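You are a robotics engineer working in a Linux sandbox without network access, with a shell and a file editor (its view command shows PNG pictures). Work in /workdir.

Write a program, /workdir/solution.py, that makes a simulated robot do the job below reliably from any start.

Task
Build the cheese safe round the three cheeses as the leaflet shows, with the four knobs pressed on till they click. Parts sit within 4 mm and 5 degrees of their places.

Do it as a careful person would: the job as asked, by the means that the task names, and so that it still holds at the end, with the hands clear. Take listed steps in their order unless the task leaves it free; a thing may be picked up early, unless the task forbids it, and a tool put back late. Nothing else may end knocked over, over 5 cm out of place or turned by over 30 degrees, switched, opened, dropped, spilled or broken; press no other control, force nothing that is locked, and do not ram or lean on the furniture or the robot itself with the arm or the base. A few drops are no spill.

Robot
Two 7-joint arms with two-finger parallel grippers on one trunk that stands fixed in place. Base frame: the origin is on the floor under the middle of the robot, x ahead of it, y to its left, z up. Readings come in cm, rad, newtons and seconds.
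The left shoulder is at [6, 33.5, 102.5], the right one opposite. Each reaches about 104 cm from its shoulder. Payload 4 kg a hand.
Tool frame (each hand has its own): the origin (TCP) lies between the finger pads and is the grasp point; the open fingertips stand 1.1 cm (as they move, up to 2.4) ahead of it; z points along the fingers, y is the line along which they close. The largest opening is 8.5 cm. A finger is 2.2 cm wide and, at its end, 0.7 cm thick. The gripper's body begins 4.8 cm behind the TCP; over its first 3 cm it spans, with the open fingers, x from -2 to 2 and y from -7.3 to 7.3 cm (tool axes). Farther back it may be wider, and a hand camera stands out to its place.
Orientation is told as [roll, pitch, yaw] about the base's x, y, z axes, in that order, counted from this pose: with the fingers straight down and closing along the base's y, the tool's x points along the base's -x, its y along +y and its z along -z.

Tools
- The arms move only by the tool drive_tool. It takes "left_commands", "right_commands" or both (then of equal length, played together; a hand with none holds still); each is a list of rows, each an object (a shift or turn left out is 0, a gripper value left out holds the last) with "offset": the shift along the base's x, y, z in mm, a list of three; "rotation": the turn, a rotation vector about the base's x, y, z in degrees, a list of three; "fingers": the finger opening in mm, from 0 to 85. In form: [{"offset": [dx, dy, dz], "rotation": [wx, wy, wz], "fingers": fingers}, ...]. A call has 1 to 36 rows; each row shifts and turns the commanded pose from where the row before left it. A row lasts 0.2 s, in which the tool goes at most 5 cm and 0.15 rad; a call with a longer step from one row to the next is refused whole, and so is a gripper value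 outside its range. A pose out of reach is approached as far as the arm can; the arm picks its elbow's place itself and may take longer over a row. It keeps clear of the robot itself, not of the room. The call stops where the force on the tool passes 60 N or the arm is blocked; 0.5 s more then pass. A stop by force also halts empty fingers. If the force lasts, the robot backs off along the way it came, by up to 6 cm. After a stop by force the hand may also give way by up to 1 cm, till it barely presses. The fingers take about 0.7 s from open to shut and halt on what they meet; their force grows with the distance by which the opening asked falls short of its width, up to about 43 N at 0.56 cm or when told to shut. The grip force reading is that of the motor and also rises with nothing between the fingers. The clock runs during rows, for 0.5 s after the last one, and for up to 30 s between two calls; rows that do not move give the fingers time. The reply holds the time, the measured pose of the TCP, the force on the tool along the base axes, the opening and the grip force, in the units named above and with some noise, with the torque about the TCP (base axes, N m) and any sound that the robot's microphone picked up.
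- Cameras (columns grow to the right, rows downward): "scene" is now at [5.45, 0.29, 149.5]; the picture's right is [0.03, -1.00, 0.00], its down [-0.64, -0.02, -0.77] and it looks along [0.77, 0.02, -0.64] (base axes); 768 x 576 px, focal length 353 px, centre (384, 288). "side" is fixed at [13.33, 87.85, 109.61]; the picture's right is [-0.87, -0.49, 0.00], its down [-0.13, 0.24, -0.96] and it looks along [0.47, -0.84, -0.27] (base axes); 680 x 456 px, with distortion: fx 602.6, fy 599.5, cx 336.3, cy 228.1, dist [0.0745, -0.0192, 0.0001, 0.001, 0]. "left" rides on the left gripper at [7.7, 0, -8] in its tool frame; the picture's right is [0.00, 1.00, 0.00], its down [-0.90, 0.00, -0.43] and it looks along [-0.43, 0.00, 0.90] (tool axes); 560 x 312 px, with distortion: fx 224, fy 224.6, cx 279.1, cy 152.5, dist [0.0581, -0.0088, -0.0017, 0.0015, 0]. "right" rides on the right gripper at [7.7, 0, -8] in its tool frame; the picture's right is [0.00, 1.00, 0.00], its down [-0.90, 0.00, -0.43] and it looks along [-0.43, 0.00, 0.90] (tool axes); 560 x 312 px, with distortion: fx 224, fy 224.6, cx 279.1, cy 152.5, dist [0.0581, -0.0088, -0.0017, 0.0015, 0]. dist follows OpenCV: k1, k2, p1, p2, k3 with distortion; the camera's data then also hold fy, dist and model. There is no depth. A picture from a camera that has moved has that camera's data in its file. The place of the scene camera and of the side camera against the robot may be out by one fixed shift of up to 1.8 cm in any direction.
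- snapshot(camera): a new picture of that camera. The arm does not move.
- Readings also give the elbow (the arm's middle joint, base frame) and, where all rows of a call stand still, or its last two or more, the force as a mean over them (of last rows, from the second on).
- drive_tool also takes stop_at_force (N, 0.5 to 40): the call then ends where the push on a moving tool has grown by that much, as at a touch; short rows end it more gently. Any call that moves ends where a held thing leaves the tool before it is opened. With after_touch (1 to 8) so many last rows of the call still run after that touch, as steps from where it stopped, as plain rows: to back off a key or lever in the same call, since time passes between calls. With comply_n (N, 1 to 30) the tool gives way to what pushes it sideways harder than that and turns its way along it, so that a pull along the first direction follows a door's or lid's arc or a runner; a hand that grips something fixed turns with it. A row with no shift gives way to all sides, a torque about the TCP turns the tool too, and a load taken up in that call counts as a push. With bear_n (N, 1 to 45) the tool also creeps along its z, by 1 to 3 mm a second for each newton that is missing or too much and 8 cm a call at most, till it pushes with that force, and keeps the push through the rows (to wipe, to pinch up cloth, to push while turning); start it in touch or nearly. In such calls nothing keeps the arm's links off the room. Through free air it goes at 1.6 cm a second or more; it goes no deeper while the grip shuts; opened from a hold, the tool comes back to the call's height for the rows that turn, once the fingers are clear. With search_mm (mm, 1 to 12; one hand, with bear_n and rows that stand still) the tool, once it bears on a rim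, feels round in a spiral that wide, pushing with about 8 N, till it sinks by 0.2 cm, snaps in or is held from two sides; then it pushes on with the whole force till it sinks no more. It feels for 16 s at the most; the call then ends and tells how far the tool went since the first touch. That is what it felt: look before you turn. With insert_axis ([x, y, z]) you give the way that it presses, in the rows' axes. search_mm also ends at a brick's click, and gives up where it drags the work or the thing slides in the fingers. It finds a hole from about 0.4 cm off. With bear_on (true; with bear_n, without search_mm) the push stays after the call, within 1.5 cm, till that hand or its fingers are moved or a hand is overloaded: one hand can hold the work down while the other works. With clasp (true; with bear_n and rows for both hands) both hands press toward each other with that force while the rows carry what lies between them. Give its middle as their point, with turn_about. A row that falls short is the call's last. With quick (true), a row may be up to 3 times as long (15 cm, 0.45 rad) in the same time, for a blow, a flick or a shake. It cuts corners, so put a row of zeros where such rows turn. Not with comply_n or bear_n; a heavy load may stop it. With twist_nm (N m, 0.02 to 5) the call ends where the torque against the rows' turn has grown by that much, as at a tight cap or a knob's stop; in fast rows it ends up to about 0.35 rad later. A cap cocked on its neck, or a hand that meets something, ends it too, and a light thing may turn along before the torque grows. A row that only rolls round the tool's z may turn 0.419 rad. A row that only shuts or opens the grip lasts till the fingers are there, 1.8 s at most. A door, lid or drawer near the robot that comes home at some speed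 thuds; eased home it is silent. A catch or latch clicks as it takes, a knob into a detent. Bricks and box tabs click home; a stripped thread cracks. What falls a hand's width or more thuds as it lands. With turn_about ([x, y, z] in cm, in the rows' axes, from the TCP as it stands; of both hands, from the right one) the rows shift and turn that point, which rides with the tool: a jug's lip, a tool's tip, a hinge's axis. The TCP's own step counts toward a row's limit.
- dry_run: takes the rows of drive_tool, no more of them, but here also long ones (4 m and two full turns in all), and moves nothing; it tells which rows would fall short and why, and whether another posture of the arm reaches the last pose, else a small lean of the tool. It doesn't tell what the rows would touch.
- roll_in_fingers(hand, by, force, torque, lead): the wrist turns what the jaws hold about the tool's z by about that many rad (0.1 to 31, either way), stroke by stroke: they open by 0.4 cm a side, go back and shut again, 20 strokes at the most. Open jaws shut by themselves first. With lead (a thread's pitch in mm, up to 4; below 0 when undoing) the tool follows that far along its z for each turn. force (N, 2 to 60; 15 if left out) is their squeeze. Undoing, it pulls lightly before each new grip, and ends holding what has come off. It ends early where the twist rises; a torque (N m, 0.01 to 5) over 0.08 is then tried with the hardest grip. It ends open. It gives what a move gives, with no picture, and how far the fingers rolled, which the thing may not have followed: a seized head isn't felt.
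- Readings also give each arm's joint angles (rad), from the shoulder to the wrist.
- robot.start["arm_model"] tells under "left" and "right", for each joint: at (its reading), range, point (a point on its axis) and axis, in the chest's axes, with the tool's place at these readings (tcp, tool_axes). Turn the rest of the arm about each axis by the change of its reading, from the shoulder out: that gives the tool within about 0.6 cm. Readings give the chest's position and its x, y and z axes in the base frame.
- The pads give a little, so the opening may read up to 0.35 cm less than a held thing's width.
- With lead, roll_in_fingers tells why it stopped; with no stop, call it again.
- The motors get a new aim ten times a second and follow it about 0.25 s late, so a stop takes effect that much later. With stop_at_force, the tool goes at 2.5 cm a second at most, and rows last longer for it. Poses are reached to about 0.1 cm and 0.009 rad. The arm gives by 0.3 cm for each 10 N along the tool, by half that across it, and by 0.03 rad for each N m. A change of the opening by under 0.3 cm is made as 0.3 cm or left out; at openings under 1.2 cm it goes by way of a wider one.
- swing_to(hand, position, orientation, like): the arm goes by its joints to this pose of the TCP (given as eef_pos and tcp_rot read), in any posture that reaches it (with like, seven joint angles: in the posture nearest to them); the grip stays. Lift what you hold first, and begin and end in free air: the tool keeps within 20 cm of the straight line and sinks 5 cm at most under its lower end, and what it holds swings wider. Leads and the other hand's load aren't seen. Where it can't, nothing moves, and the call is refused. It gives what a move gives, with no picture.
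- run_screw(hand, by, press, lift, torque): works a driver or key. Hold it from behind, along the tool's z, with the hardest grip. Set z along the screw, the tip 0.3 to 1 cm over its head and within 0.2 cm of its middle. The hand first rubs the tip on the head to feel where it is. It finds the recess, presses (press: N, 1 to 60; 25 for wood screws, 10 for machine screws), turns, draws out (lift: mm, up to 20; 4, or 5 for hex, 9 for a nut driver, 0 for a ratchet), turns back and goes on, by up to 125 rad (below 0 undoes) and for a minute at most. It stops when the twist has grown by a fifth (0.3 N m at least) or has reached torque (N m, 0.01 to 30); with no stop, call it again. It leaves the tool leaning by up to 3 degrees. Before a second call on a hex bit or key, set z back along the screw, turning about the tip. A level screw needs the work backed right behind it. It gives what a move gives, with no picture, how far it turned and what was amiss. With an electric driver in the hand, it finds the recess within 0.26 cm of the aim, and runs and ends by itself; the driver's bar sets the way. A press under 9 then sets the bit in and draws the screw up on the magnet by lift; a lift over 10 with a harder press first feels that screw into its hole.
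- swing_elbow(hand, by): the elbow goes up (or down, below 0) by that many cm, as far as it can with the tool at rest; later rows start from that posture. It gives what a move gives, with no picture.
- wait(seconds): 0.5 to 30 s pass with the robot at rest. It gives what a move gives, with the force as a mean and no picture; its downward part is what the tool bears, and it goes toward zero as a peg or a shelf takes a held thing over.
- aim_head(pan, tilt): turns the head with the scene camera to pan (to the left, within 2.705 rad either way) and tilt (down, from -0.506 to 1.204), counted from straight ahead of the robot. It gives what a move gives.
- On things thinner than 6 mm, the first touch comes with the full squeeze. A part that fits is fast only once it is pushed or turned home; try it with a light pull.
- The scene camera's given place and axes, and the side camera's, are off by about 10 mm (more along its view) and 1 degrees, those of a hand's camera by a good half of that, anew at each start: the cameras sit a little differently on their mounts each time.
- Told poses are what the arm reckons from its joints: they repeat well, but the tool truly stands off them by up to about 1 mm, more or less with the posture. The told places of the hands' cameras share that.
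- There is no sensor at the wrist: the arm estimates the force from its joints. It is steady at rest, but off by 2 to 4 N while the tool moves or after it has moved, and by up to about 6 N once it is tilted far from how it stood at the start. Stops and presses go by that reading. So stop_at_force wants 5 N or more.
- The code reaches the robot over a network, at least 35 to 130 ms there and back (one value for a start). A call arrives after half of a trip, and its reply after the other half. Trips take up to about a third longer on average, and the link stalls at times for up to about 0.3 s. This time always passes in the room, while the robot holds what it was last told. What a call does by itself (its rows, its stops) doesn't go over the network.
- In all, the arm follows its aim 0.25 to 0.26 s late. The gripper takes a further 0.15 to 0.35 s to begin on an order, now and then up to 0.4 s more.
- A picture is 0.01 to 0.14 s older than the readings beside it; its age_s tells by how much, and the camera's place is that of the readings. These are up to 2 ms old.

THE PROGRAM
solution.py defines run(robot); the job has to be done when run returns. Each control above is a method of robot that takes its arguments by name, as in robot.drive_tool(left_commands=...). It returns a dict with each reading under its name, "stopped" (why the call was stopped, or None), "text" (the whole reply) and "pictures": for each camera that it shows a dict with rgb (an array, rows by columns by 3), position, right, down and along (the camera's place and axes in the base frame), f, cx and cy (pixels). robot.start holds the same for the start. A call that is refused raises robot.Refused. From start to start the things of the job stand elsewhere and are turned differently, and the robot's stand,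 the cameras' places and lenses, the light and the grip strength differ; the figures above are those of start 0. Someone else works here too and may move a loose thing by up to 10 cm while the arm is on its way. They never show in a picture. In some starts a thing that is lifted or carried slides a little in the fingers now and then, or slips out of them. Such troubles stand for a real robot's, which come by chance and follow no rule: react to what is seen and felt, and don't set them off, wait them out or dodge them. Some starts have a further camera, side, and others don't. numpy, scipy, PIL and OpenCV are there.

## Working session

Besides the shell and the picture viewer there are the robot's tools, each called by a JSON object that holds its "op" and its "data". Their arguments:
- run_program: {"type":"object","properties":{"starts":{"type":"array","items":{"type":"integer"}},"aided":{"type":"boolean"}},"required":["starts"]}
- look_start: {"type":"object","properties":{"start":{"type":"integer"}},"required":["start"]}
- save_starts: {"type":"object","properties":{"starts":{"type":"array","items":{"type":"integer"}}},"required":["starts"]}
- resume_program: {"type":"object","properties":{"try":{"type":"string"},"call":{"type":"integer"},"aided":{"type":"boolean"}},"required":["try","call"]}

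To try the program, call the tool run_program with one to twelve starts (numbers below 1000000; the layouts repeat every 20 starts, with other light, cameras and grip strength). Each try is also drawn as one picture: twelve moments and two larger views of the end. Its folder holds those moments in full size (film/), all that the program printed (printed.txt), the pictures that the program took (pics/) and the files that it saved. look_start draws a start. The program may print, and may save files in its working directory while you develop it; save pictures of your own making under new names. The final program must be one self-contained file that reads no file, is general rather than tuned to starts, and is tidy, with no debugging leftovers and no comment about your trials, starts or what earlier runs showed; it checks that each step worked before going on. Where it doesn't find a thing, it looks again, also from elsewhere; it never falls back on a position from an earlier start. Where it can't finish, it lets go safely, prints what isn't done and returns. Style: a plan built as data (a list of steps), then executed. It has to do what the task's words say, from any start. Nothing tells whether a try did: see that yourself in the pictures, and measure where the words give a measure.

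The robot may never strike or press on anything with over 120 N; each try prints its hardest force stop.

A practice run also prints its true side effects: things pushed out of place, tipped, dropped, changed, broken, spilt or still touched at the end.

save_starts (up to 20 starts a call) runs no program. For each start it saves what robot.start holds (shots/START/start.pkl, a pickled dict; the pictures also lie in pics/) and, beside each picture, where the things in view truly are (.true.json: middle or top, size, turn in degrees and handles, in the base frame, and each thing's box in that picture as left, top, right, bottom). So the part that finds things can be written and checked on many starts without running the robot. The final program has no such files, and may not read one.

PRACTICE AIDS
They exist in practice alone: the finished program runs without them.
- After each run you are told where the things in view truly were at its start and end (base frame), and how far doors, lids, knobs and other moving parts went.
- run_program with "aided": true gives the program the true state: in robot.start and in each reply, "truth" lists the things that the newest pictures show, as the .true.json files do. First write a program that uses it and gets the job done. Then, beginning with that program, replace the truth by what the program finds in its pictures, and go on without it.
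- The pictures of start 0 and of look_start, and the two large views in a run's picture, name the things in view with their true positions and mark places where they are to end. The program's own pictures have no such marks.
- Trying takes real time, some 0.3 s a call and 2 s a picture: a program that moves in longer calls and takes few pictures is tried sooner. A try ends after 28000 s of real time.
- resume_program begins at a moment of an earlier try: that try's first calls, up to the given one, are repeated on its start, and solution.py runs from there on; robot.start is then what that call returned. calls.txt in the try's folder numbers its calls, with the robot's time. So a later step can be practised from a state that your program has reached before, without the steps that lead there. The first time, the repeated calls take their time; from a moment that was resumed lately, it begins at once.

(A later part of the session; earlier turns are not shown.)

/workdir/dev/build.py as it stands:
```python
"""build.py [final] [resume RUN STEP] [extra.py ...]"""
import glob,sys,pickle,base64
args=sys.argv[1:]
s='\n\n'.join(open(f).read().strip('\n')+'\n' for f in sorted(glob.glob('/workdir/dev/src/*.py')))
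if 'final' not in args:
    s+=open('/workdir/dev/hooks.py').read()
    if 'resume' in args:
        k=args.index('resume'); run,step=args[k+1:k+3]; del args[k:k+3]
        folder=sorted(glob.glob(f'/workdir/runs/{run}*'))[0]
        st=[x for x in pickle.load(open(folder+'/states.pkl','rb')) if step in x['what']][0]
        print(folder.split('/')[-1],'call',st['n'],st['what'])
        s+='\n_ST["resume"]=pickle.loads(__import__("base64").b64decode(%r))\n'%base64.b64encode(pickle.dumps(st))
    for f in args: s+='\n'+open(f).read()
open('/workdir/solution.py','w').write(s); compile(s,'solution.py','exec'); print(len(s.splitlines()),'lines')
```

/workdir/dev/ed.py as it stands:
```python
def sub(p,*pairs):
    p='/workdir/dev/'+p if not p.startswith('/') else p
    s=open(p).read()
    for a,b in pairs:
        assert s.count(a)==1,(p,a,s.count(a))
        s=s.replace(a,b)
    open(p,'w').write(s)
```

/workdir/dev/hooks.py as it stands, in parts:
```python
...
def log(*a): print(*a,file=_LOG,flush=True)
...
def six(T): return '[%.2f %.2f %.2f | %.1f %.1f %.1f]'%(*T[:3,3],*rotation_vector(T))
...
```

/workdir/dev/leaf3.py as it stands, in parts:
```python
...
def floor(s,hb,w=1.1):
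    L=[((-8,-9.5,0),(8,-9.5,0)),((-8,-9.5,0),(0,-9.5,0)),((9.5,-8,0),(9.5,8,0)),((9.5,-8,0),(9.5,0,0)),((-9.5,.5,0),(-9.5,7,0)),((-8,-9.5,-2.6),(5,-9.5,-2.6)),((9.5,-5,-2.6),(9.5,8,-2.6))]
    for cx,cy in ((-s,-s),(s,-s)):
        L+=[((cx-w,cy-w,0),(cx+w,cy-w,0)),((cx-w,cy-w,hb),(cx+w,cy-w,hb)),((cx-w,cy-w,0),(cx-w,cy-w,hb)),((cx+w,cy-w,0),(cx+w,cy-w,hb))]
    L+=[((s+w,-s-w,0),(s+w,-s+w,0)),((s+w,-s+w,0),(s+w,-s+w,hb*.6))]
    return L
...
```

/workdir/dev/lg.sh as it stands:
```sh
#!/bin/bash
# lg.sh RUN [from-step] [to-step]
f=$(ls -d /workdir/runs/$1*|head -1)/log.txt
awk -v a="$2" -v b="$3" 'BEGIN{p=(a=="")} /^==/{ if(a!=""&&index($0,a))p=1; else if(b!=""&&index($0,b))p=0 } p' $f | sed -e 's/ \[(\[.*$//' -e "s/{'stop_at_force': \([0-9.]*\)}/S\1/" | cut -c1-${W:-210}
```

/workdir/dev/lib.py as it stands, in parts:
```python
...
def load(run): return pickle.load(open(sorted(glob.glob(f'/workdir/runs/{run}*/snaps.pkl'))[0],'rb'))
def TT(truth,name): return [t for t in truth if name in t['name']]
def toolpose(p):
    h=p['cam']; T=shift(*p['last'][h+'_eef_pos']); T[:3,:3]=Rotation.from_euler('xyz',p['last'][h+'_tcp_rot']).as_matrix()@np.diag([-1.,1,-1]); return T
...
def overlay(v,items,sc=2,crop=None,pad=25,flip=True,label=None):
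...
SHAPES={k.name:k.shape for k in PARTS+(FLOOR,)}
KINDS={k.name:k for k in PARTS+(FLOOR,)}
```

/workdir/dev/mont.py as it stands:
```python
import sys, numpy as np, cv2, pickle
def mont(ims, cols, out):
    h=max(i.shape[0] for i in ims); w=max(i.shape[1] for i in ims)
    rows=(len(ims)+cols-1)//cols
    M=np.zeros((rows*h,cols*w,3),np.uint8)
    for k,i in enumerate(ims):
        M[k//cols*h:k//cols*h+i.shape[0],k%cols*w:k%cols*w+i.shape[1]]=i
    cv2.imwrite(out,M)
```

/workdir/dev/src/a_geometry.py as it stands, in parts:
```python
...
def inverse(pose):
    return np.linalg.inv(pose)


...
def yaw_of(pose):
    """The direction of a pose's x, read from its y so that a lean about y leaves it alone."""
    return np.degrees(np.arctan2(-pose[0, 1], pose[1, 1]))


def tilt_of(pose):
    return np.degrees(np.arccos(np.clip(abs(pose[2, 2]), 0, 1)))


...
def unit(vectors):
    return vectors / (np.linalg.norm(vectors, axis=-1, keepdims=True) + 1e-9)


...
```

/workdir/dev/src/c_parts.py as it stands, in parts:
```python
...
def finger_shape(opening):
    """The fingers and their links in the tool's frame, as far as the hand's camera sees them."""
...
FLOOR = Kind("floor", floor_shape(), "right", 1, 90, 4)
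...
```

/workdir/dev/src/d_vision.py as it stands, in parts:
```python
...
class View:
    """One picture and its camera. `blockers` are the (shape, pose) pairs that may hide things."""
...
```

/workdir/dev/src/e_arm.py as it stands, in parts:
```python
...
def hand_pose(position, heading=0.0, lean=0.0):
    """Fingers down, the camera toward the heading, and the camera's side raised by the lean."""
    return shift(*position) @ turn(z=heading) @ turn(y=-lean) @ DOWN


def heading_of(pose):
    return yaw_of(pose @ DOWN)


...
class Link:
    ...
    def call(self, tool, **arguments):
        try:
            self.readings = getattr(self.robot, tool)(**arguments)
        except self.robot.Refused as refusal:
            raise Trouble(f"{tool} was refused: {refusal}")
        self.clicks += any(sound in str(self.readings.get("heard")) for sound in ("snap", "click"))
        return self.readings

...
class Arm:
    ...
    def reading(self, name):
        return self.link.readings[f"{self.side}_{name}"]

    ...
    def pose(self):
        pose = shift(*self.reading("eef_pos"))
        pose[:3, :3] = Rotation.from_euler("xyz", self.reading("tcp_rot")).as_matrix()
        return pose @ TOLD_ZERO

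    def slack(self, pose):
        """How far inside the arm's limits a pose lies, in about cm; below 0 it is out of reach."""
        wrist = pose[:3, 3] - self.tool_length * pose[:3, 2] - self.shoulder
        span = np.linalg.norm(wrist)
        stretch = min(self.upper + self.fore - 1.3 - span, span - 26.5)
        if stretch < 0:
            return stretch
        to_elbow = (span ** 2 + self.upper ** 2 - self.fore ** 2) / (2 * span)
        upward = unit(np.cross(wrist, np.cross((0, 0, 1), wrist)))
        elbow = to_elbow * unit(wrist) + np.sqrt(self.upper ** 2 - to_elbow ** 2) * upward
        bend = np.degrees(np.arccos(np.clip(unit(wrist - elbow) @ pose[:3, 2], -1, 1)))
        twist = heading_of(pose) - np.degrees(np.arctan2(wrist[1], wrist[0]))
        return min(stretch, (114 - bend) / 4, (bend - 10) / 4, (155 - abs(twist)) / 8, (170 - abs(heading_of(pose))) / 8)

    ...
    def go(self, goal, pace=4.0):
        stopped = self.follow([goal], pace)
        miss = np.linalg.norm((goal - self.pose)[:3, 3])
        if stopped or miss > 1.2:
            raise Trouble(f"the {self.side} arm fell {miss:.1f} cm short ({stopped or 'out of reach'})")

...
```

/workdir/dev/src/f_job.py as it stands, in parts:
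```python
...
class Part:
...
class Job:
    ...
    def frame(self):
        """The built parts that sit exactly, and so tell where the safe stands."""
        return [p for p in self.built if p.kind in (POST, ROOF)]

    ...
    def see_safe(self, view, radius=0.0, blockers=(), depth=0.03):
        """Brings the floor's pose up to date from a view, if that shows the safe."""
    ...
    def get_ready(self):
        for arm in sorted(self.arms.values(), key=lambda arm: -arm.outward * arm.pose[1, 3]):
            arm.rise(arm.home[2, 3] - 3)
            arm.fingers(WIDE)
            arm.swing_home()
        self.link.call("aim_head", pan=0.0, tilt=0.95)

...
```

```bash
cd /workdir; cat runs/026_start0/log.txt | cut -c1-150 | grep -v settle | head -110
```

```text
== put in the camembert  (call 214, 146 s real)
  choose (57.22 48.21 74.34 y-0.0 t0.0) pick h-0 lean 0 pitch 0 -> h-14 cost 0.0
  p0 recognise camembert ['(57.24 48.11 74.49 y-0.0 t0.0)0.65'] | 0.65 0.27 0.20 0.19 0.15
    #219 t344 l 71.3 [57.2, 48.23, 83.38] F [-0.5, -1.5, 2.8] w 7.13 0.2  
    #221 t347 l {'stop_at_force': 12} [57.28, 48.08, 77.25] F [-1.0, -0.3, 2.1] w 7.13 0.0  
5.34 (5.33, 0.1, 1.2, '') (5.33, 0.1)
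5.31 (5.33, 0.0, 1.1, '') (5.33, 0.0)
5.28 (5.33, 0.1, 1.2, '') (5.33, 0.0)
5.28 (5.33, 0.0, 1.2, '') (5.33, 0.1)
5.25 (5.24, 0.5, 1.3, '') (5.24, 1.4)
5.25 (5.27, 0.6, 1.3, '') (5.27, 1.1)
5.25 (5.27, 0.2, 1.2, '') (5.27, 0.3)
5.22 (5.27, 0.0, 1.3, '') (5.27, 0.0)
5.22 (5.27, 0.1, 1.1, '') (5.27, 0.0)
5.22 (5.27, 0.1, 1.2, '') (5.27, 0.0)
5.22 (5.27, 0.2, 1.2, '') (5.27, 0.1)
5.2 (5.2, 0.9, 1.2, '') (5.24, 0.8)
5.2 (5.24, 1.2, 1.1, '') (5.24, 0.6)
5.2 (5.27, 0.8, 1.1, '') (5.27, 0.5)
5.2 (5.27, 0.4, 1.0, '') (5.27, 1.2)
5.18 (5.2, 1.4, 1.2, '') (5.2, 1.3)
5.18 (5.24, 0.9, 1.1, '') (5.24, 1.3)
5.18 (5.27, 0.5, 1.2, '') (5.24, 0.8)
5.16 (5.2, 0.7, 1.2, '') (5.2, 1.9)
5.16 (5.24, 1.2, 1.2, '') (5.24, 1.2)
5.16 (5.24, 0.9, 1.3, '') (5.24, 0.7)
5.14 (5.2, 1.5, 1.3, '') (5.2, 1.9)
5.14 (5.2, 1.0, 1.2, '') (5.24, 1.7)
5.12 (5.17, 2.2, 1.5, '') (5.17, 2.3)
5.12 (5.08, 5.3, 1.2, '') (5.08, 5.3)
5.1 (5.0, 18.3, 1.1, '') (5.11, 0.1)
5.25 (5.24, 0.2, 1.2, '') (5.24, 0.1)
5.25 (5.24, 0.1, 1.3, '') (5.24, 0.1)
5.22 (5.24, 0.1, 1.3, '') (5.24, 0.2)
  p1 held [0.00 0.00 0.00 | 0.0 0.0 0.0] 0.29 0.25 0.28 0.25
  p1 safe True (56.53 5.87 74.00 y-14.4 t0.0) 0.77 [([56.6, 5.9, 75.3], -104.0, 0)]
  p2 held [0.00 0.00 0.00 | 0.0 0.0 0.0] 0.25 0.19 0.22 0.25
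  p2 safe True (56.51 5.86 74.00 y-14.5 t0.0) 0.72 [([56.6, 5.9, 75.3], -104.0, 0)]
    #232 t464 l {'stop_at_force': 8} [59.67, 7.91, 79.34] F [-0.2, -0.1, 1.3] w 5.24 0.0  
    #233 t465 l 61.3 [59.64, 7.91, 79.31] F [-0.1, 0.0, 1.8] w 6.12 0.0  
  p3 safe True (56.53 5.85 74.00 y-14.4 t0.0) 0.76 0.76 0.29 0.28 0.27 [([56.6, 5.9, 75.3], -104.0, 0)]
  p3 inspect [0.18 0.03 -0.03 | 0.0 0.1 -0.0] 0.18 [([57.2, 48.0, 75.7], -11.0, 0)]
== put in the blue cheese wedge  (call 238, 207 s real)
  choose (55.68 40.50 74.39 y-11.3 t0.0) pick h79 lean 0 pitch 0 -> h76 cost 0.0
  p4 recognise wedge ['(55.61 40.52 74.43 y-11.6 t0.0)0.80'] | 0.80 0.43 0.37 0.36 0.27
    #243 t478 l 70.19999999999999 [55.72, 40.57, 84.05] F [0.6, -0.1, 1.3] w 7.04 0.0  
    #245 t481 l {'stop_at_force': 12} [55.49, 40.57, 77.17] F [-1.8, -1.9, 2.1] w 7.04 0.1  
5.22 (5.24, 0.0, 1.3, '') (5.24, 0.1)
5.19 (5.24, 0.0, 1.3, '') (5.24, 0.1)
5.16 (5.2, 2.4, 1.3, '') (5.2, 1.8)
5.16 (5.2, 0.3, 1.3, '') (5.2, 0.5)
5.16 (5.2, 0.3, 1.3, '') (5.2, 0.5)
5.14 (5.2, 0.2, 1.4, '') (5.2, 0.0)
5.14 (5.2, 0.1, 1.2, '') (5.2, 0.0)
5.14 (5.2, 0.1, 1.0, '') (5.2, 0.0)
5.14 (5.2, 0.1, 1.2, '') (5.2, 0.1)
5.12 (5.2, 3.0, 1.2, '') (5.2, 2.5)
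5.12 (5.2, 0.6, 1.2, '') (5.2, 0.7)
5.12 (5.2, 2.7, 1.3, '') (5.2, 3.4)
5.12 (5.2, 1.2, 1.3, '') (5.2, 1.2)
5.1 (5.2, 3.2, 1.3, '') (5.2, 2.8)
5.1 (5.2, 0.7, 1.2, '') (5.2, 0.4)
5.1 (5.2, 3.3, 1.0, '') (5.2, 3.5)
5.08 (5.17, 3.8, 1.1, '') (5.17, 3.6)
5.08 (5.2, 1.2, 1.3, '') (5.2, 1.5)
5.06 (5.2, 3.0, 1.2, '') (5.2, 3.1)
5.06 (5.17, 3.5, 1.1, '') (5.17, 3.6)
5.16 (5.2, 1.2, 1.0, '') (5.2, 1.1)
5.16 (5.2, 0.2, 1.2, '') (5.2, 0.7)
5.12 (5.2, 2.6, 1.3, '') (5.2, 2.9)
  p5 held [0.01 -0.05 -0.04 | 1.5 0.1 -0.1] 0.69 0.58 0.33 0.25
  p5 safe True (56.52 5.81 74.00 y-14.3 t0.0) 0.66 [([56.6, 5.9, 75.3], -104.0, 0)]
  p6 held [0.01 0.00 -0.03 | 0.8 -0.0 -0.2] 0.71 0.67 0.25 0.30
  p6 safe True (56.57 5.81 74.00 y-14.3 t0.0) 0.73 [([56.6, 5.9, 75.3], -104.0, 0)]
    #263 t581 l {'stop_at_force': 8} [58.05, 2.12, 79.49] F [-0.6, -0.9, 2.2] w 5.2 3.2  
    #264 t582 l 60.199999999999996 [58.06, 2.15, 79.39] F [0.9, -1.5, -0.3] w 6.08 0.1  
  p7 safe True (56.52 5.82 74.00 y-14.4 t0.0) 0.67 0.67 0.32 0.31 0.29 [([56.6, 5.9, 75.3], -104.0, 0)]
  p7 inspect [-0.03 0.15 0.13 | -0.0 0.1 0.2] 0.85 [([58.0, 2.0, 78.2], -14.0, 0)]
== put in the gouda block  (call 269, 272 s real)
  choose (54.18 33.79 74.36 y168.8 t0.0) pick h-11 lean 0 pitch 0 -> h76 cost 0.2
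  p8 recognise gouda ['(54.17 33.74 74.41 y168.4 t0.0)0.86'] | 0.86 0.61 0.31 0.29 0.29
    #274 t595 l 46.0 [54.15, 33.76, 83.74] F [-0.7, -1.6, 1.1] w 4.64 0.0  
    #277 t598 l {'stop_at_force': 12} [54.17, 33.72, 77.56] F [0.1, -0.3, 1.6] w 4.64 0.0  
2.72 (2.75, 1.4, 1.2, '') (2.75, 1.3)
  p9 held [0.22 0.01 -0.23 | 0.1 -1.2 -0.0] 0.76 0.74 0.42 0.42
  p9 safe True (56.57 5.81 74.00 y-14.3 t0.0) 0.76 [([56.6, 5.9, 75.3], -104.0, 0)]
  p10 held [0.03 -0.02 -0.05 | -0.0 -0.2 -0.0] 0.81 0.77 0.61 0.29
  p10 safe True (56.57 5.80 74.00 y-14.3 t0.0) 0.77 [([56.6, 5.9, 75.3], -104.0, 0)]
    #290 t616 l {'stop_at_force': 8} [53.31, 6.77, 79.94] F [-0.5, -0.5, 0.1] w 2.75 1.0  
    #291 t617 l 36.0 [53.31, 6.77, 79.94] F [-0.5, -0.5, 0.5] w 3.64 0.1  
  p11 safe True (56.55 5.82 74.00 y-14.3 t0.0) 0.73 0.73 0.27 0.25 0.23 [([56.6, 5.9, 75.3], -104.0, 0)]
  p11 inspect [-0.21 -0.01 0.02 | 0.2 -1.0 0.4] 0.92 [([53.3, 6.9, 77.9], 76.0, 0)]
== put in the left panel  (call 296, 294 s real)
Traceback (most recent call last):
  File "solution.py", line 1428, in run
    try: _run(robot)
         ~~~~^^^^^^^
  File "solution.py", line 1340, in run
    step.action(job, *step.arguments)
    ~~~~~~~~~~~^^^^^^^^^^^^^^^^^^^^^^
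  File "solution.py", line 1422, in act
    try: return getattr(Job,st.action.__name__)(job,*a)
                ~~~~~~~~~~~~~~~~~~~~~~~~~~~~~~~^^^^^^^^
  File "solution.py", line 1448, in _b
    if kind is PANEL: raise RuntimeError('end')
                      ^^^^^^^^^^^^^^^^^^^^^^^^^
RuntimeError: end

calls 296 real 294
```

```bash
cd /workdir
cat > dev/t11.py <<'E'
import sys; sys.path.insert(0,'/workdir/dev')
from lib import *
ims=[]
for run,ks in (('026',(9,)),('024_start5',(43,35,39))):
    S=load(run)
    for k in ks:
        p=S[k]; n,ih,r=p['held']; T=toolpose(p); v=View(p,p['mount'],[(finger_shape(p['last']['left_width']),T)])
        ims.append(overlay(v,[(SHAPES[n],T@ih),(SHAPES[n],T@r)],sc=3,crop=(230,170),label=run+' %d'%k))
mont(ims,2,'/workdir/view/a.png')
E
python3 dev/t11.py
```

```text
(no output)
```

View /workdir/view/a.png

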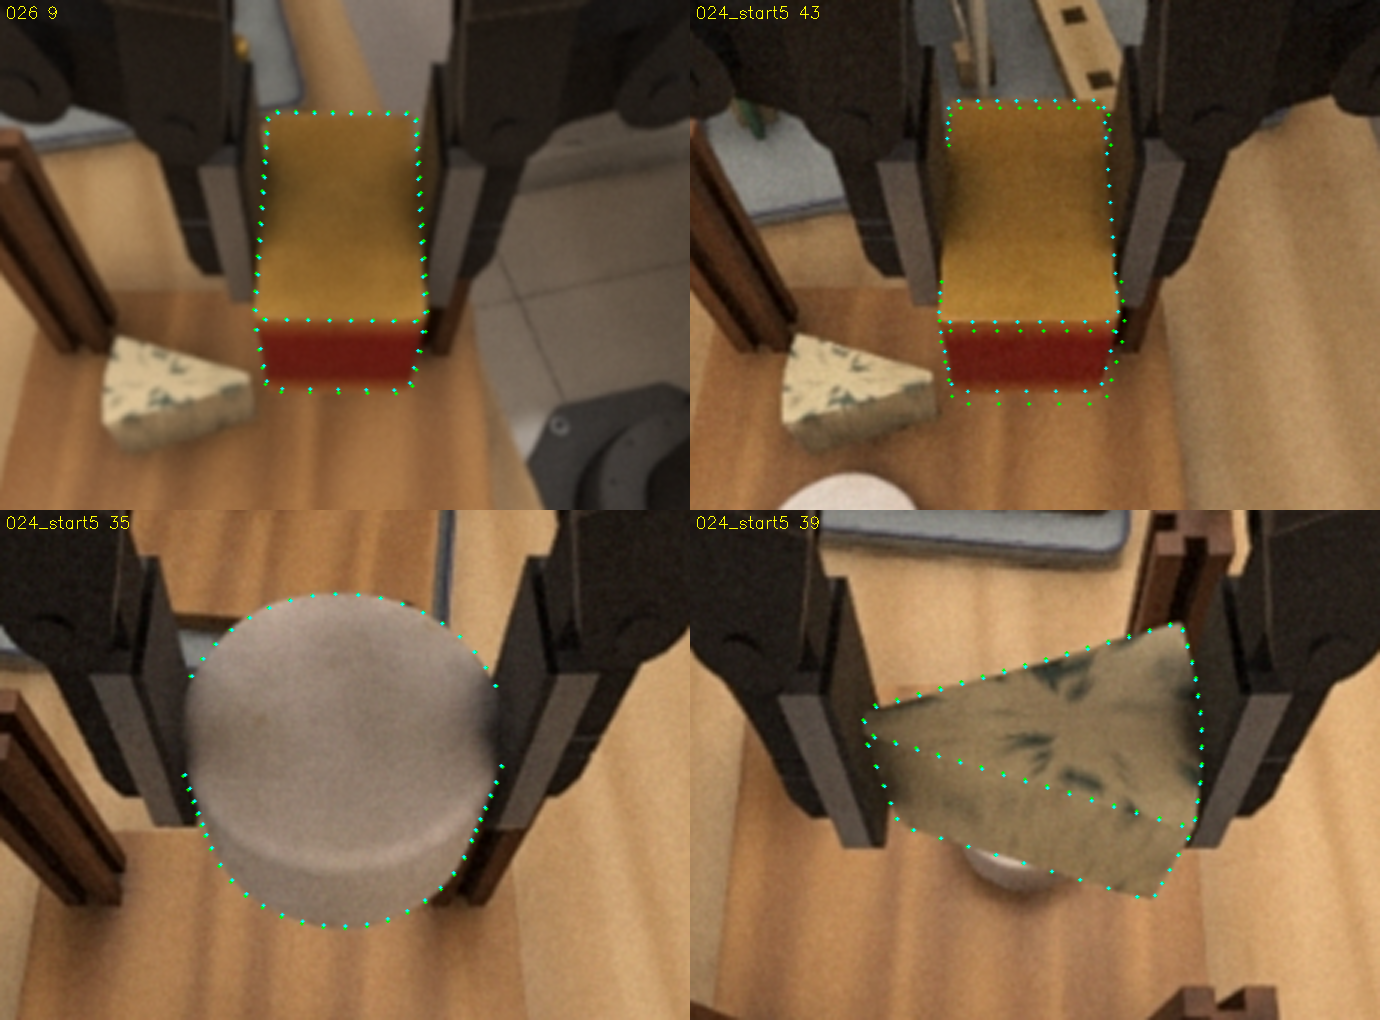

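```bash
cd /workdir; cat > dev/t12.py <<'E'
import sys; sys.path.insert(0,'/workdir/dev')
from lib import *
def swivel(p):
    h=p['cam']; T=toolpose(p); sh=np.array([6,33.5 if h=='left' else -33.5,102.5]); w=T[:3,3]-30.95*T[:3,2]-sh; e=np.array(p['last'][h+'_elbow'])-sh
    u=unit(w); up=unit(np.cross(w,np.cross((0,0,1),w))); left=np.cross(up,u)
    return np.degrees(np.arctan2(e@left,e@up)),np.linalg.norm(w),heading_of(T),e+sh
if __name__=='__main__':
  for run in sys.argv[1:]:
    print(run)
    for h in ('right','left'):
        print(h,' '.join('%d:%.0f/%.0f/h%.0f'%(k,*swivel(p)[:3]) for k,p in enumerate(load(run)) if p['cam']==h))
E
python3 dev/t12.py 024_start5 024_start0
```

```text
024_start5
right 1:-15/56/h80 8:16/57/h-100 9:14/58/h-50 10:-0/57/h-0 11:11/37/h10 12:-16/63/h60 13:-26/54/h110 15:-10/50/h80 16:-0/42/h-84 17:-3/71/h-94 18:-4/67/h-94 19:-3/67/h-94 20:-2/42/h-80 21:-4/63/h-94 22:-3/59/h-94 23:-3/60/h-94 24:-1/43/h-79 25:-19/60/h-5 26:-18/56/h-4 27:-19/59/h-4 28:-9/42/h10 29:-10/53/h-94 30:-11/48/h-94 31:-10/49/h-95 46:-28/52/h-80 47:-46/63/h-4 48:-45/62/h-4 49:-26/49/h-80 50:-30/63/h-94 51:-29/63/h-94 52:-24/45/h-80 53:-42/55/h-4 54:-42/53/h-4 58:-34/58/h-80 59:-26/58/h-94 60:-27/54/h-94 61:-95/32/h135 62:-85/69/h131 63:-86/69/h131 64:-97/32/h135 65:-86/61/h131 66:-85/61/h131
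left 2:-16/58/h100 3:-14/59/h50 4:1/57/h-0 5:-11/38/h-10 6:13/64/h-60 7:24/56/h-110 33:4/45/h-80 34:5/33/h-90 35:14/58/h-94 36:14/56/h-94 37:15/58/h-94 38:9/32/h-100 39:17/60/h-94 40:18/57/h-94 41:18/59/h-94 42:1/31/h-10 43:-8/56/h86 44:-8/54/h86 45:-9/57/h86 55:1/46/h80 56:5/49/h86 57:5/60/h86
024_start0
right 1:-25/72/h80 3:-8/62/h0 10:18/67/h-100 11:18/68/h-50 12:3/66/h-0 13:11/47/h10 14:-11/72/h60 15:-22/64/h110 17:-11/63/h80 18:-16/58/h87 19:-16/69/h76 20:-15/65/h76 21:-15/68/h76 22:-9/59/h88 23:-9/69/h76 24:-9/65/h76 25:-9/69/h76 26:-4/57/h55 27:-3/57/h44 28:20/58/h-92 29:-9/69/h76 30:-9/65/h76 31:-9/69/h76 32:19/58/h-91 33:-5/60/h76 34:-5/56/h75 35:-6/60/h75
left 4:-16/61/h100 5:-14/59/h50 6:1/60/h0 7:-9/38/h-10 8:17/67/h-60 9:29/60/h-110 37:21/63/h-80 38:4/54/h-0 39:7/63/h-14 40:7/61/h-15 41:8/63/h-14 42:19/52/h-101 44:21/62/h-80 45:19/52/h-102 46:23/64/h-104 47:23/63/h-104 48:23/64/h-104 49:5/50/h-12 51:12/62/h-80 52:-0/50/h-11
```

```bash
cd /workdir; cat > /tmp/e.py <<'E'
import sys; sys.path.insert(0,'/workdir/dev')
from ed import sub
sub('src/e_arm.py',
('''    def slack(self, pose):
        """How far inside the arm's limits a pose lies, in about cm; below 0 it is out of reach."""
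        wrist = pose[:3, 3] - self.tool_length * pose[:3, 2] - self.shoulder
        span = np.linalg.norm(wrist)
        stretch = min(self.upper + self.fore - 1.3 - span, span - 26.5)
        if stretch < 0:
            return stretch
        to_elbow = (span ** 2 + self.upper ** 2 - self.fore ** 2) / (2 * span)
        upward = unit(np.cross(wrist, np.cross((0, 0, 1), wrist)))
        elbow = to_elbow * unit(wrist) + np.sqrt(self.upper ** 2 - to_elbow ** 2) * upward
        bend''','''    def posture(self, pose):
        """The wrist and the elbow at its highest, counted from the shoulder, with the tool at this pose."""
        wrist = pose[:3, 3] - self.tool_length * pose[:3, 2] - self.shoulder
        span = np.linalg.norm(wrist)
        to_elbow = min(self.upper, (span ** 2 + self.upper ** 2 - self.fore ** 2) / (2 * span))
        upward = unit(np.cross(wrist, np.cross((0, 0, 1), wrist)))
        return wrist, to_elbow * unit(wrist) + np.sqrt(self.upper ** 2 - to_elbow ** 2) * upward

    def slack(self, pose):
        """How far inside the arm's limits a pose lies, in about cm; below 0 it is out of reach."""
        wrist, elbow = self.posture(pose)
        span = np.linalg.norm(wrist)
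        stretch = min(self.upper + self.fore - 1.3 - span, span - 26.5)
        if stretch < 0:
            return stretch
        bend'''))
E
python3 /tmp/e.py
cat > dev/x.py <<'E'
def sw(arm):
    w,e=arm.posture(arm.pose); a=np.array(arm.reading('elbow'))-arm.shoulder
    u=unit(w); up=unit(np.cross(w,np.cross((0,0,1),w))); left=np.cross(up,u)
    return 'swivel %.0f off %.1f sag %.1f elbow %s J %s t %.0f'%(np.degrees(np.arctan2(a@left,a@up)),np.linalg.norm(a-e),e[2]-a[2],arm.reading('elbow'),np.round(arm.reading('joint angles'),1),arm.link.readings['clock'])
def _r(robot):
    job=Job(robot); job.get_ready(); arm=job.arms['right']; log(sw(arm))
    def lift(extra=0.0):
        w,e=arm.posture(arm.pose); a=np.array(arm.reading('elbow'))-arm.shoulder; b=arm.pose
        r=job.link.call('swing_elbow',hand='right',by=float(e[2]-a[2]+extra)); log('   lifted',sw(arm),six(inverse(b)@arm.pose),r['text'].split('\n')[-1][:100] if 0 else '')
    for pos,h,lean in [((45,-5,96),-60,0),((45,-5,96),-120,0),((42,-12,96),-60,0),((39,-18,96),0,0),((36,-22,96),65,3),((33,-25,94),135,5),((33,-25,84),135,5),((33,-25,94),135,5),((56,6,94),131,5),((56,6,94),60,5),((56,6,94),-10,5),((35,-40,94),90,5),((35,-40,84),90,5),((35,-40,94),90,5),((33,-35,94),0,0),((33,-35,94),-70,0)]:
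        arm.go(hand_pose(pos,h,lean)); log(pos,h,'slack %.1f'%arm.slack(arm.pose),sw(arm)); lift(2 if h>0 else 0)
    lift(10)
_run=_r
E
python3 dev/build.py dev/x.py
```

```text
1449 lines
```

{"op": "run_program", "data": {"starts": [5]}}

```text
start 5: the program ran to its end; ended at 71 s after 40 calls; force stops 0; side effects: none; picture: runs/027_start5/film.png
truly, at the start (base frame, cm): cheese safe floor middle [48.5, -1.0, 75.3], turned -94.0 degrees; grooved post middle [39.1, -23.6, 81.4], turned -80.0 degrees; grooved post middle [40.0, -28.8, 81.4], turned 10.0 degrees; grooved post middle [40.9, -33.9, 81.4], turned -80.0 degrees; grooved post middle [41.8, -39.0, 81.4], turned 10.0 degrees; gauze panel middle [46.5, -30.3, 79.3], turned -80.0 degrees; gauze panel middle [50.4, -29.6, 79.3], turned -80.0 degrees; gauze panel middle [54.3, -28.9, 79.3], turned -80.0 degrees; sliding gauze door middle [58.6, -28.1, 81.1], turned -80.0 degrees; small camembert middle [35.4, 39.6, 75.7], turned -10.0 degrees; blue cheese wedge middle [34.0, 31.9, 76.0], turned -10.0 degrees; waxed gouda block middle [32.8, 25.1, 75.7], turned -10.0 degrees; cheese safe roof middle [49.5, 29.7, 76.5], turned -100.0 degrees; brass knob middle [33.0, -24.7, 75.4], turned -80.0 degrees; brass knob middle [33.9, -29.8, 75.4], turned -80.0 degrees; brass knob middle [34.8, -35.0, 75.4], turned -80.0 degrees
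truly, at the end (base frame, cm): cheese safe floor middle [48.5, -1.0, 75.3], turned -94.0 degrees; grooved post middle [39.1, -23.6, 81.4], turned -80.0 degrees; grooved post middle [40.0, -28.8, 81.4], turned 10.0 degrees; grooved post middle [40.9, -33.9, 81.4], turned -80.0 degrees; grooved post middle [41.8, -39.0, 81.4], turned 10.0 degrees; gauze panel middle [46.5, -30.3, 79.3], turned -80.0 degrees; gauze panel middle [50.4, -29.6, 79.3], turned -80.0 degrees; gauze panel middle [54.3, -28.9, 79.3], turned -80.0 degrees; sliding gauze door middle [58.6, -28.1, 81.1], turned -80.0 degrees; small camembert middle [35.4, 39.6, 75.7], turned -10.0 degrees; blue cheese wedge middle [34.0, 31.9, 76.0], turned -10.0 degrees; waxed gouda block middle [32.8, 25.1, 75.7], turned -10.0 degrees; cheese safe roof middle [49.5, 29.7, 76.5], turned -100.0 degrees; brass knob middle [33.0, -24.7, 75.4], turned -80.0 degrees; brass knob middle [33.9, -29.8, 75.4], turned -80.0 degrees; brass knob middle [34.8, -35.0, 75.4], turned -80.0 degrees
```

```bash
cd /workdir; cat runs/027_start5/log.txt | cut -c1-220
```

```text
swivel -0 off 0.2 sag -0.0 elbow [7.81, -34.2, 144.5] J [-0.3  0.1 -0.1  1.7  0.   1.4  0.3] t 19
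(45, -5, 96) -60 slack 7.4 swivel 6 off 2.4 sag -0.2 elbow [20.39, -19.81, 139.8] J [ 0.8  0.5  0.2  1.5 -0.1  1.2 -1.6] t 23
   lifted swivel 6 off 2.4 sag -0.2 elbow [20.39, -19.81, 139.8] J [ 0.8  0.5  0.2  1.5 -0.1  1.2 -1.6] t 24 [0.00 0.00 -0.00 | -0.0 0.0 -0.0] 
(45, -5, 96) -120 slack -0.2 swivel 13 off 5.7 sag 0.4 elbow [18.51, -17.0, 139.29] J [ 0.9  0.5  0.5  1.5 -0.2  1.2 -2.5] t 26
   lifted swivel 13 off 5.7 sag 0.4 elbow [18.51, -17.0, 139.29] J [ 0.9  0.5  0.5  1.5 -0.2  1.2 -2.5] t 27 [0.00 -0.01 0.01 | 0.0 0.0 0.0] 
(42, -12, 96) -60 slack 8.0 swivel 5 off 2.3 sag -0.1 elbow [17.09, -23.99, 142.1] J [ 0.7  0.3  0.3  1.7 -0.1  1.1 -1.5] t 30
   lifted swivel 5 off 2.3 sag -0.1 elbow [17.09, -23.99, 142.1] J [ 0.7  0.3  0.3  1.7 -0.1  1.1 -1.5] t 30 [0.04 -0.03 -0.01 | -0.0 0.1 0.1] 
(39, -18, 96) 0 slack 12.1 swivel 0 off 0.3 sag -0.1 elbow [14.6, -29.0, 143.51] J [ 0.5  0.2  0.1  1.9 -0.   1.  -0.4] t 33
   lifted swivel 0 off 0.3 sag -0.1 elbow [14.6, -29.0, 143.51] J [ 0.5  0.2  0.1  1.9 -0.   1.  -0.4] t 34 [0.00 0.01 -0.01 | 0.0 -0.0 -0.0] 
(36, -22, 96) 65 slack 11.2 swivel -1 off 0.6 sag -0.1 elbow [10.7, -32.31, 144.3] J [ 0.3  0.1 -0.   2.  -0.   1.   0.8] t 36
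   lifted swivel -1 off 0.5 sag -0.1 elbow [10.8, -32.2, 144.31] J [ 0.3  0.1 -0.   2.  -0.   1.   0.8] t 37 [0.04 0.04 0.02 | 0.1 -0.1 0.1] 
(33, -25, 94) 135 slack 4.1 swivel -2 off 0.8 sag -0.1 elbow [10.99, -33.11, 144.29] J [ 0.1  0.1 -0.1  2.1 -0.1  1.   2.2] t 39
   lifted swivel -2 off 0.8 sag -0.1 elbow [10.99, -33.11, 144.29] J [ 0.1  0.1 -0.1  2.1 -0.1  1.   2.2] t 40 [-0.01 0.01 -0.01 | -0.0 -0.0 0.0] 
(33, -25, 84) 135 slack 4.1 swivel -3 off 1.5 sag -0.1 elbow [20.11, -31.71, 142.11] J [ 0.1  0.3 -0.1  2.3 -0.1  0.6  2.2] t 42
   lifted swivel -3 off 1.4 sag -0.0 elbow [20.0, -31.71, 142.1] J [ 0.1  0.3 -0.1  2.3 -0.1  0.6  2.2] t 42 [-0.01 -0.01 -0.05 | -0.1 -0.1 0.1] 
(33, -25, 94) 135 slack 4.1 swivel -1 off 0.7 sag -0.1 elbow [10.91, -33.0, 144.29] J [ 0.1  0.1 -0.1  2.1 -0.1  1.   2.2] t 44
   lifted swivel -1 off 0.8 sag -0.1 elbow [11.01, -33.0, 144.29] J [ 0.1  0.1 -0.1  2.1 -0.1  1.   2.2] t 44 [-0.03 0.01 -0.01 | 0.1 0.0 0.0] 
(56, 6, 94) 131 slack 4.4 swivel -7 off 1.9 sag -0.4 elbow [33.63, -15.69, 129.11] J [ 0.6  0.9 -0.1  0.8  0.   1.4  1.6] t 47
   lifted swivel -8 off 2.0 sag -0.4 elbow [33.5, -15.91, 129.29] J [ 0.6  0.9 -0.1  0.8  0.   1.4  1.6] t 48 [-0.06 -0.07 -0.03 | -0.2 0.1 0.0] 
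(56, 6, 94) 60 slack 6.7 swivel 6 off 1.9 sag -0.4 elbow [29.2, -13.42, 131.59] J [ 0.7  0.8  0.2  1.  -0.2  1.3  0.5] t 50
   lifted swivel 6 off 1.8 sag -0.4 elbow [29.31, -13.39, 131.6] J [ 0.7  0.8  0.2  1.  -0.2  1.3  0.5] t 51 [-0.01 0.01 0.03 | 0.0 -0.0 -0.1] 
(56, 6, 94) -10 slack 6.1 swivel 20 off 5.5 sag 0.4 elbow [26.5, -8.8, 130.1] J [ 0.9  0.8  0.5  1.  -0.3  1.3 -0.7] t 53
   lifted swivel 20 off 5.5 sag 0.4 elbow [26.5, -8.8, 130.1] J [ 0.9  0.8  0.5  1.  -0.3  1.3 -0.7] t 54 [0.01 -0.00 0.00 | 0.0 0.0 -0.2] 
(35, -40, 94) 90 slack 5.9 swivel -8 off 4.2 sag 0.2 elbow [10.29, -39.29, 143.9] J [-0.9  0.2 -0.6  2.1  0.   0.9  1.8] t 58
    #31 t58 r {'hand': 'right', 'by': 2.226296249223523} [35.01, -39.97, 94.03] F [-2.0, -0.3, 0.2] w 8.52 0.0  {'right hand out of reach, approached as far as the arm can': 'row 1'}
   lifted swivel -8 off 4.2 sag 0.2 elbow [10.29, -39.29, 143.9] J [-0.9  0.2 -0.6  2.1  0.   0.9  1.8] t 58 [0.03 0.03 0.00 | 0.1 -0.1 0.2] 
(35, -40, 84) 90 slack 5.6 swivel -13 off 7.1 sag 0.8 elbow [17.9, -44.68, 141.1] J [-0.7  0.4 -0.5  2.2  0.2  0.6  1.6] t 60
    #33 t61 r {'hand': 'right', 'by': 2.7882561196367774} [34.98, -40.03, 84.03] F [-0.6, -0.1, 0.6] w 8.52 0.1  {'right hand out of reach, approached as far as the arm can': 'row 1'}
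   lifted swivel -11 off 6.0 sag 0.5 elbow [18.1, -43.62, 141.39] J [-0.7  0.4 -0.5  2.2  0.2  0.6  1.7] t 61 [-0.01 -0.01 -0.02 | -0.1 -0.1 0.0] 
(35, -40, 94) 90 slack 6.0 swivel -6 off 3.4 sag 0.1 elbow [10.3, -38.4, 144.0] J [-0.8  0.2 -0.5  2.1  0.   0.9  1.8] t 62
    #35 t63 r {'hand': 'right', 'by': 2.1475879284157315} [35.05, -39.99, 94.01] F [-0.9, -1.1, -1.2] w 8.52 0.0  {'right hand out of reach, approached as far as the arm can': 'row 1'}
   lifted swivel -6 off 3.4 sag 0.1 elbow [10.51, -38.51, 144.0] J [-0.8  0.2 -0.5  2.1  0.   0.9  1.8] t 63 [0.02 -0.00 0.04 | 0.2 0.2 0.0] 
(33, -35, 94) 0 slack 8.8 swivel -2 off 1.3 sag -0.0 elbow [8.2, -34.91, 144.49] J [-0.5  0.1 -0.4  2.2  0.   0.9  0. ] t 66
   lifted swivel -2 off 1.3 sag -0.0 elbow [8.2, -34.91, 144.49] J [-0.5  0.1 -0.4  2.2  0.   0.9  0. ] t 67 [0.01 0.01 -0.01 | 0.1 0.0 -0.2] 
(33, -35, 94) -70 slack 8.9 swivel -2 off 1.0 sag -0.0 elbow [8.3, -34.6, 144.5] J [-0.4  0.1 -0.3  2.2  0.   0.9 -1.2] t 69
   lifted swivel -2 off 1.0 sag -0.0 elbow [8.3, -34.6, 144.5] J [-0.4  0.1 -0.3  2.2  0.   0.9 -1.2] t 70 [-0.00 0.01 0.00 | 0.1 -0.0 -0.2] 
    #40 t71 r {'hand': 'right', 'by': 9.966593047596817} [32.96, -35.06, 93.98] F [-1.1, 0.1, 0.3] w 8.52 0.0  {'right hand out of reach, approached as far as the arm can': 'row 1'}
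   lifted swivel -2 off 1.0 sag -0.0 elbow [8.3, -34.6, 144.5] J [-0.4  0.1 -0.3  2.2  0.   0.9 -1.2] t 71 [0.00 0.00 0.00 | 0.0 0.0 -0.0] 
calls 40 real 28
```

```bash
cd /workdir
cat > dev/t13.py <<'E'
import sys,time; sys.path.insert(0,'/workdir/dev')
from lib import *
class J(Job):
    def __init__(s,p):
        s.floor=p['floor']; s.loose=[Part(KINDS[n],T) for n,T in p['loose']]; s.built=[Part(KINDS[n],T) for n,T in p['built']]
def mk(p):
    T=toolpose(p); return J(p),View(p,p['mount'],[(finger_shape(p['last'][p['cam']+'_width']),T)]),T
def ps(T): return '(%.2f %.2f %.2f y%.1f t%.1f)'%(*T[:3,3],yaw_of(T),tilt_of(T))
if __name__=='__main__':
  S=load('024_start3'); ims=[]
  for k in (36,37,38):
    p=S[k]; j,v,T=mk(p); bl=[(SHAPES[p['held'][0]],T@p['held'][2])] if 'held' in p else []
    print(k,ps(j.floor),TT(p['truth'],'floor')[0]['centre'],TT(p['truth'],'floor')[0]['yaw'])
    for r in (0,1):
        j.floor=p['floor']; t=time.time(); j.see_safe(v,r,bl); print(r,ps(j.floor),time.time()-t)
        if k>36: ims.append(overlay(v,[(FLOOR.shape,j.floor)]+[(q.kind.shape,j.floor@q.pose) for q in j.frame()],sc=1.7,label='%d r%d'%(k,r)))
  mont(ims,2,'/workdir/view/a.png')
E
python3 dev/t13.py; W=200 dev/lg.sh 024_start3 "calibrate the left" camembert | grep "safe\|==\|calib" 
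```

```text
36 (52.32 -6.73 74.00 y3.6 t0.0) [52.3, -6.6, 75.3] -86.0
0 (52.12 -6.64 74.00 y3.7 t0.0) 0.03914809226989746
1 (52.12 -6.64 74.00 y3.7 t0.0) 0.2663390636444092
37 (52.12 -6.64 74.00 y3.7 t0.0) [52.3, -6.6, 75.3] -86.0
0 (52.01 -6.54 74.00 y3.5 t0.0) 0.031006813049316406
1 (52.01 -6.54 74.00 y3.5 t0.0) 0.28304195404052734
38 (52.01 -6.54 74.00 y3.5 t0.0) [52.3, -6.6, 75.3] -86.0
0 (52.14 -6.47 74.00 y4.5 t0.0) 0.03327798843383789
1 (52.14 -6.47 74.00 y4.5 t0.0) 0.25946855545043945
== calibrate the left camera  (call 12, 9 s real)
  p2 safe True (51.94 -5.90 74.00 y4.2 t0.0) 0.89 0.56 0.28 0.23 0.23
  p3 safe True (52.28 -6.17 74.00 y4.2 t0.0) 0.86 0.44 0.27 0.25 0.17
  p4 safe True (52.76 -6.37 74.00 y4.2 t0.0) 0.83 0.45 0.24 0.23 0.22
  p5 safe True (52.39 -6.40 74.00 y4.2 t0.0) 0.90 0.90 0.22 0.20 0.20
  p6 safe True (52.60 -7.06 74.00 y4.1 t0.0) 0.91 0.45 0.36 0.30 0.24
  p7 safe True (52.07 -6.94 74.00 y4.2 t0.0) 0.88 0.45 0.25 0.22 0.22
  calibrate [0.11 0.27 0.89 | 0.1 0.0 -0.3] (52.15 -6.48 74.04 y4.5 t0.0) 0.035
== calibrate the right camera  (call 42, 25 s real)
  p8 safe True (52.32 -6.70 74.00 y3.9 t0.0) 0.88 0.88 0.30 0.24 0.23
  p9 safe True (52.30 -6.64 74.00 y3.8 t0.0) 0.87 0.87 0.23 0.22 0.16
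  p10 safe True (52.20 -6.55 74.00 y3.9 t0.0) 0.83 0.83 0.33 0.26 0.23
  p11 safe True (52.24 -6.58 74.00 y3.8 t0.0) 0.88 0.88 0.28 0.24 0.21
  p12 safe True (52.11 -6.61 74.00 y3.9 t0.0) 0.92 0.92 0.31 0.31 0.27
  p13 safe True (52.05 -6.66 74.00 y3.9 t0.0) 0.94 0.94 0.25 0.24 0.23
  calibrate [0.28 0.07 -0.05 | 0.0 -0.4 0.1] (52.19 -6.67 74.03 y3.7 t0.0) 0.031
== find the posts, panels, door and knobs  (call 73, 42 s real)
== put in the back left post  (call 80, 59 s real)
  p17 safe True (52.09 -6.57 74.00 y3.7 t0.0) 0.91
  p18 safe True (52.11 -6.59 74.00 y3.9 t0.0) 0.92
  p19 safe True (52.11 -6.58 74.00 y3.8 t0.0) 0.88 0.88 0.35 0.25
== put in the back right post  (call 113, 82 s real)
  p22 safe True (52.23 -6.55 74.00 y3.8 t0.0) 0.88
  p23 safe True (52.25 -6.55 74.00 y3.8 t0.0) 0.89
  p24 safe True (52.27 -6.56 74.00 y3.7 t0.0) 0.85 0.85 0.39 0.37 0.31
== put in the front left post  (call 145, 108 s real)
  p26 safe True (52.18 -6.84 74.00 y3.7 t0.0) 0.76
  p27 safe True (52.12 -6.79 74.00 y3.6 t0.0) 0.78
  p28 safe True (52.09 -6.77 74.00 y3.6 t0.0) 0.81 0.81 0.42 0.35
== put in the front right post  (call 177, 133 s real)
  p30 safe True (52.27 -6.79 74.00 y3.9 t0.0) 0.84
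  p31 safe True (52.32 -6.75 74.00 y3.7 t0.0) 0.85
  p32 safe True (52.32 -6.73 74.00 y3.6 t0.0) 0.83 0.83 0.39 0.38 0.34
== find the cheeses and the roof  (call 206, 156 s real)
```

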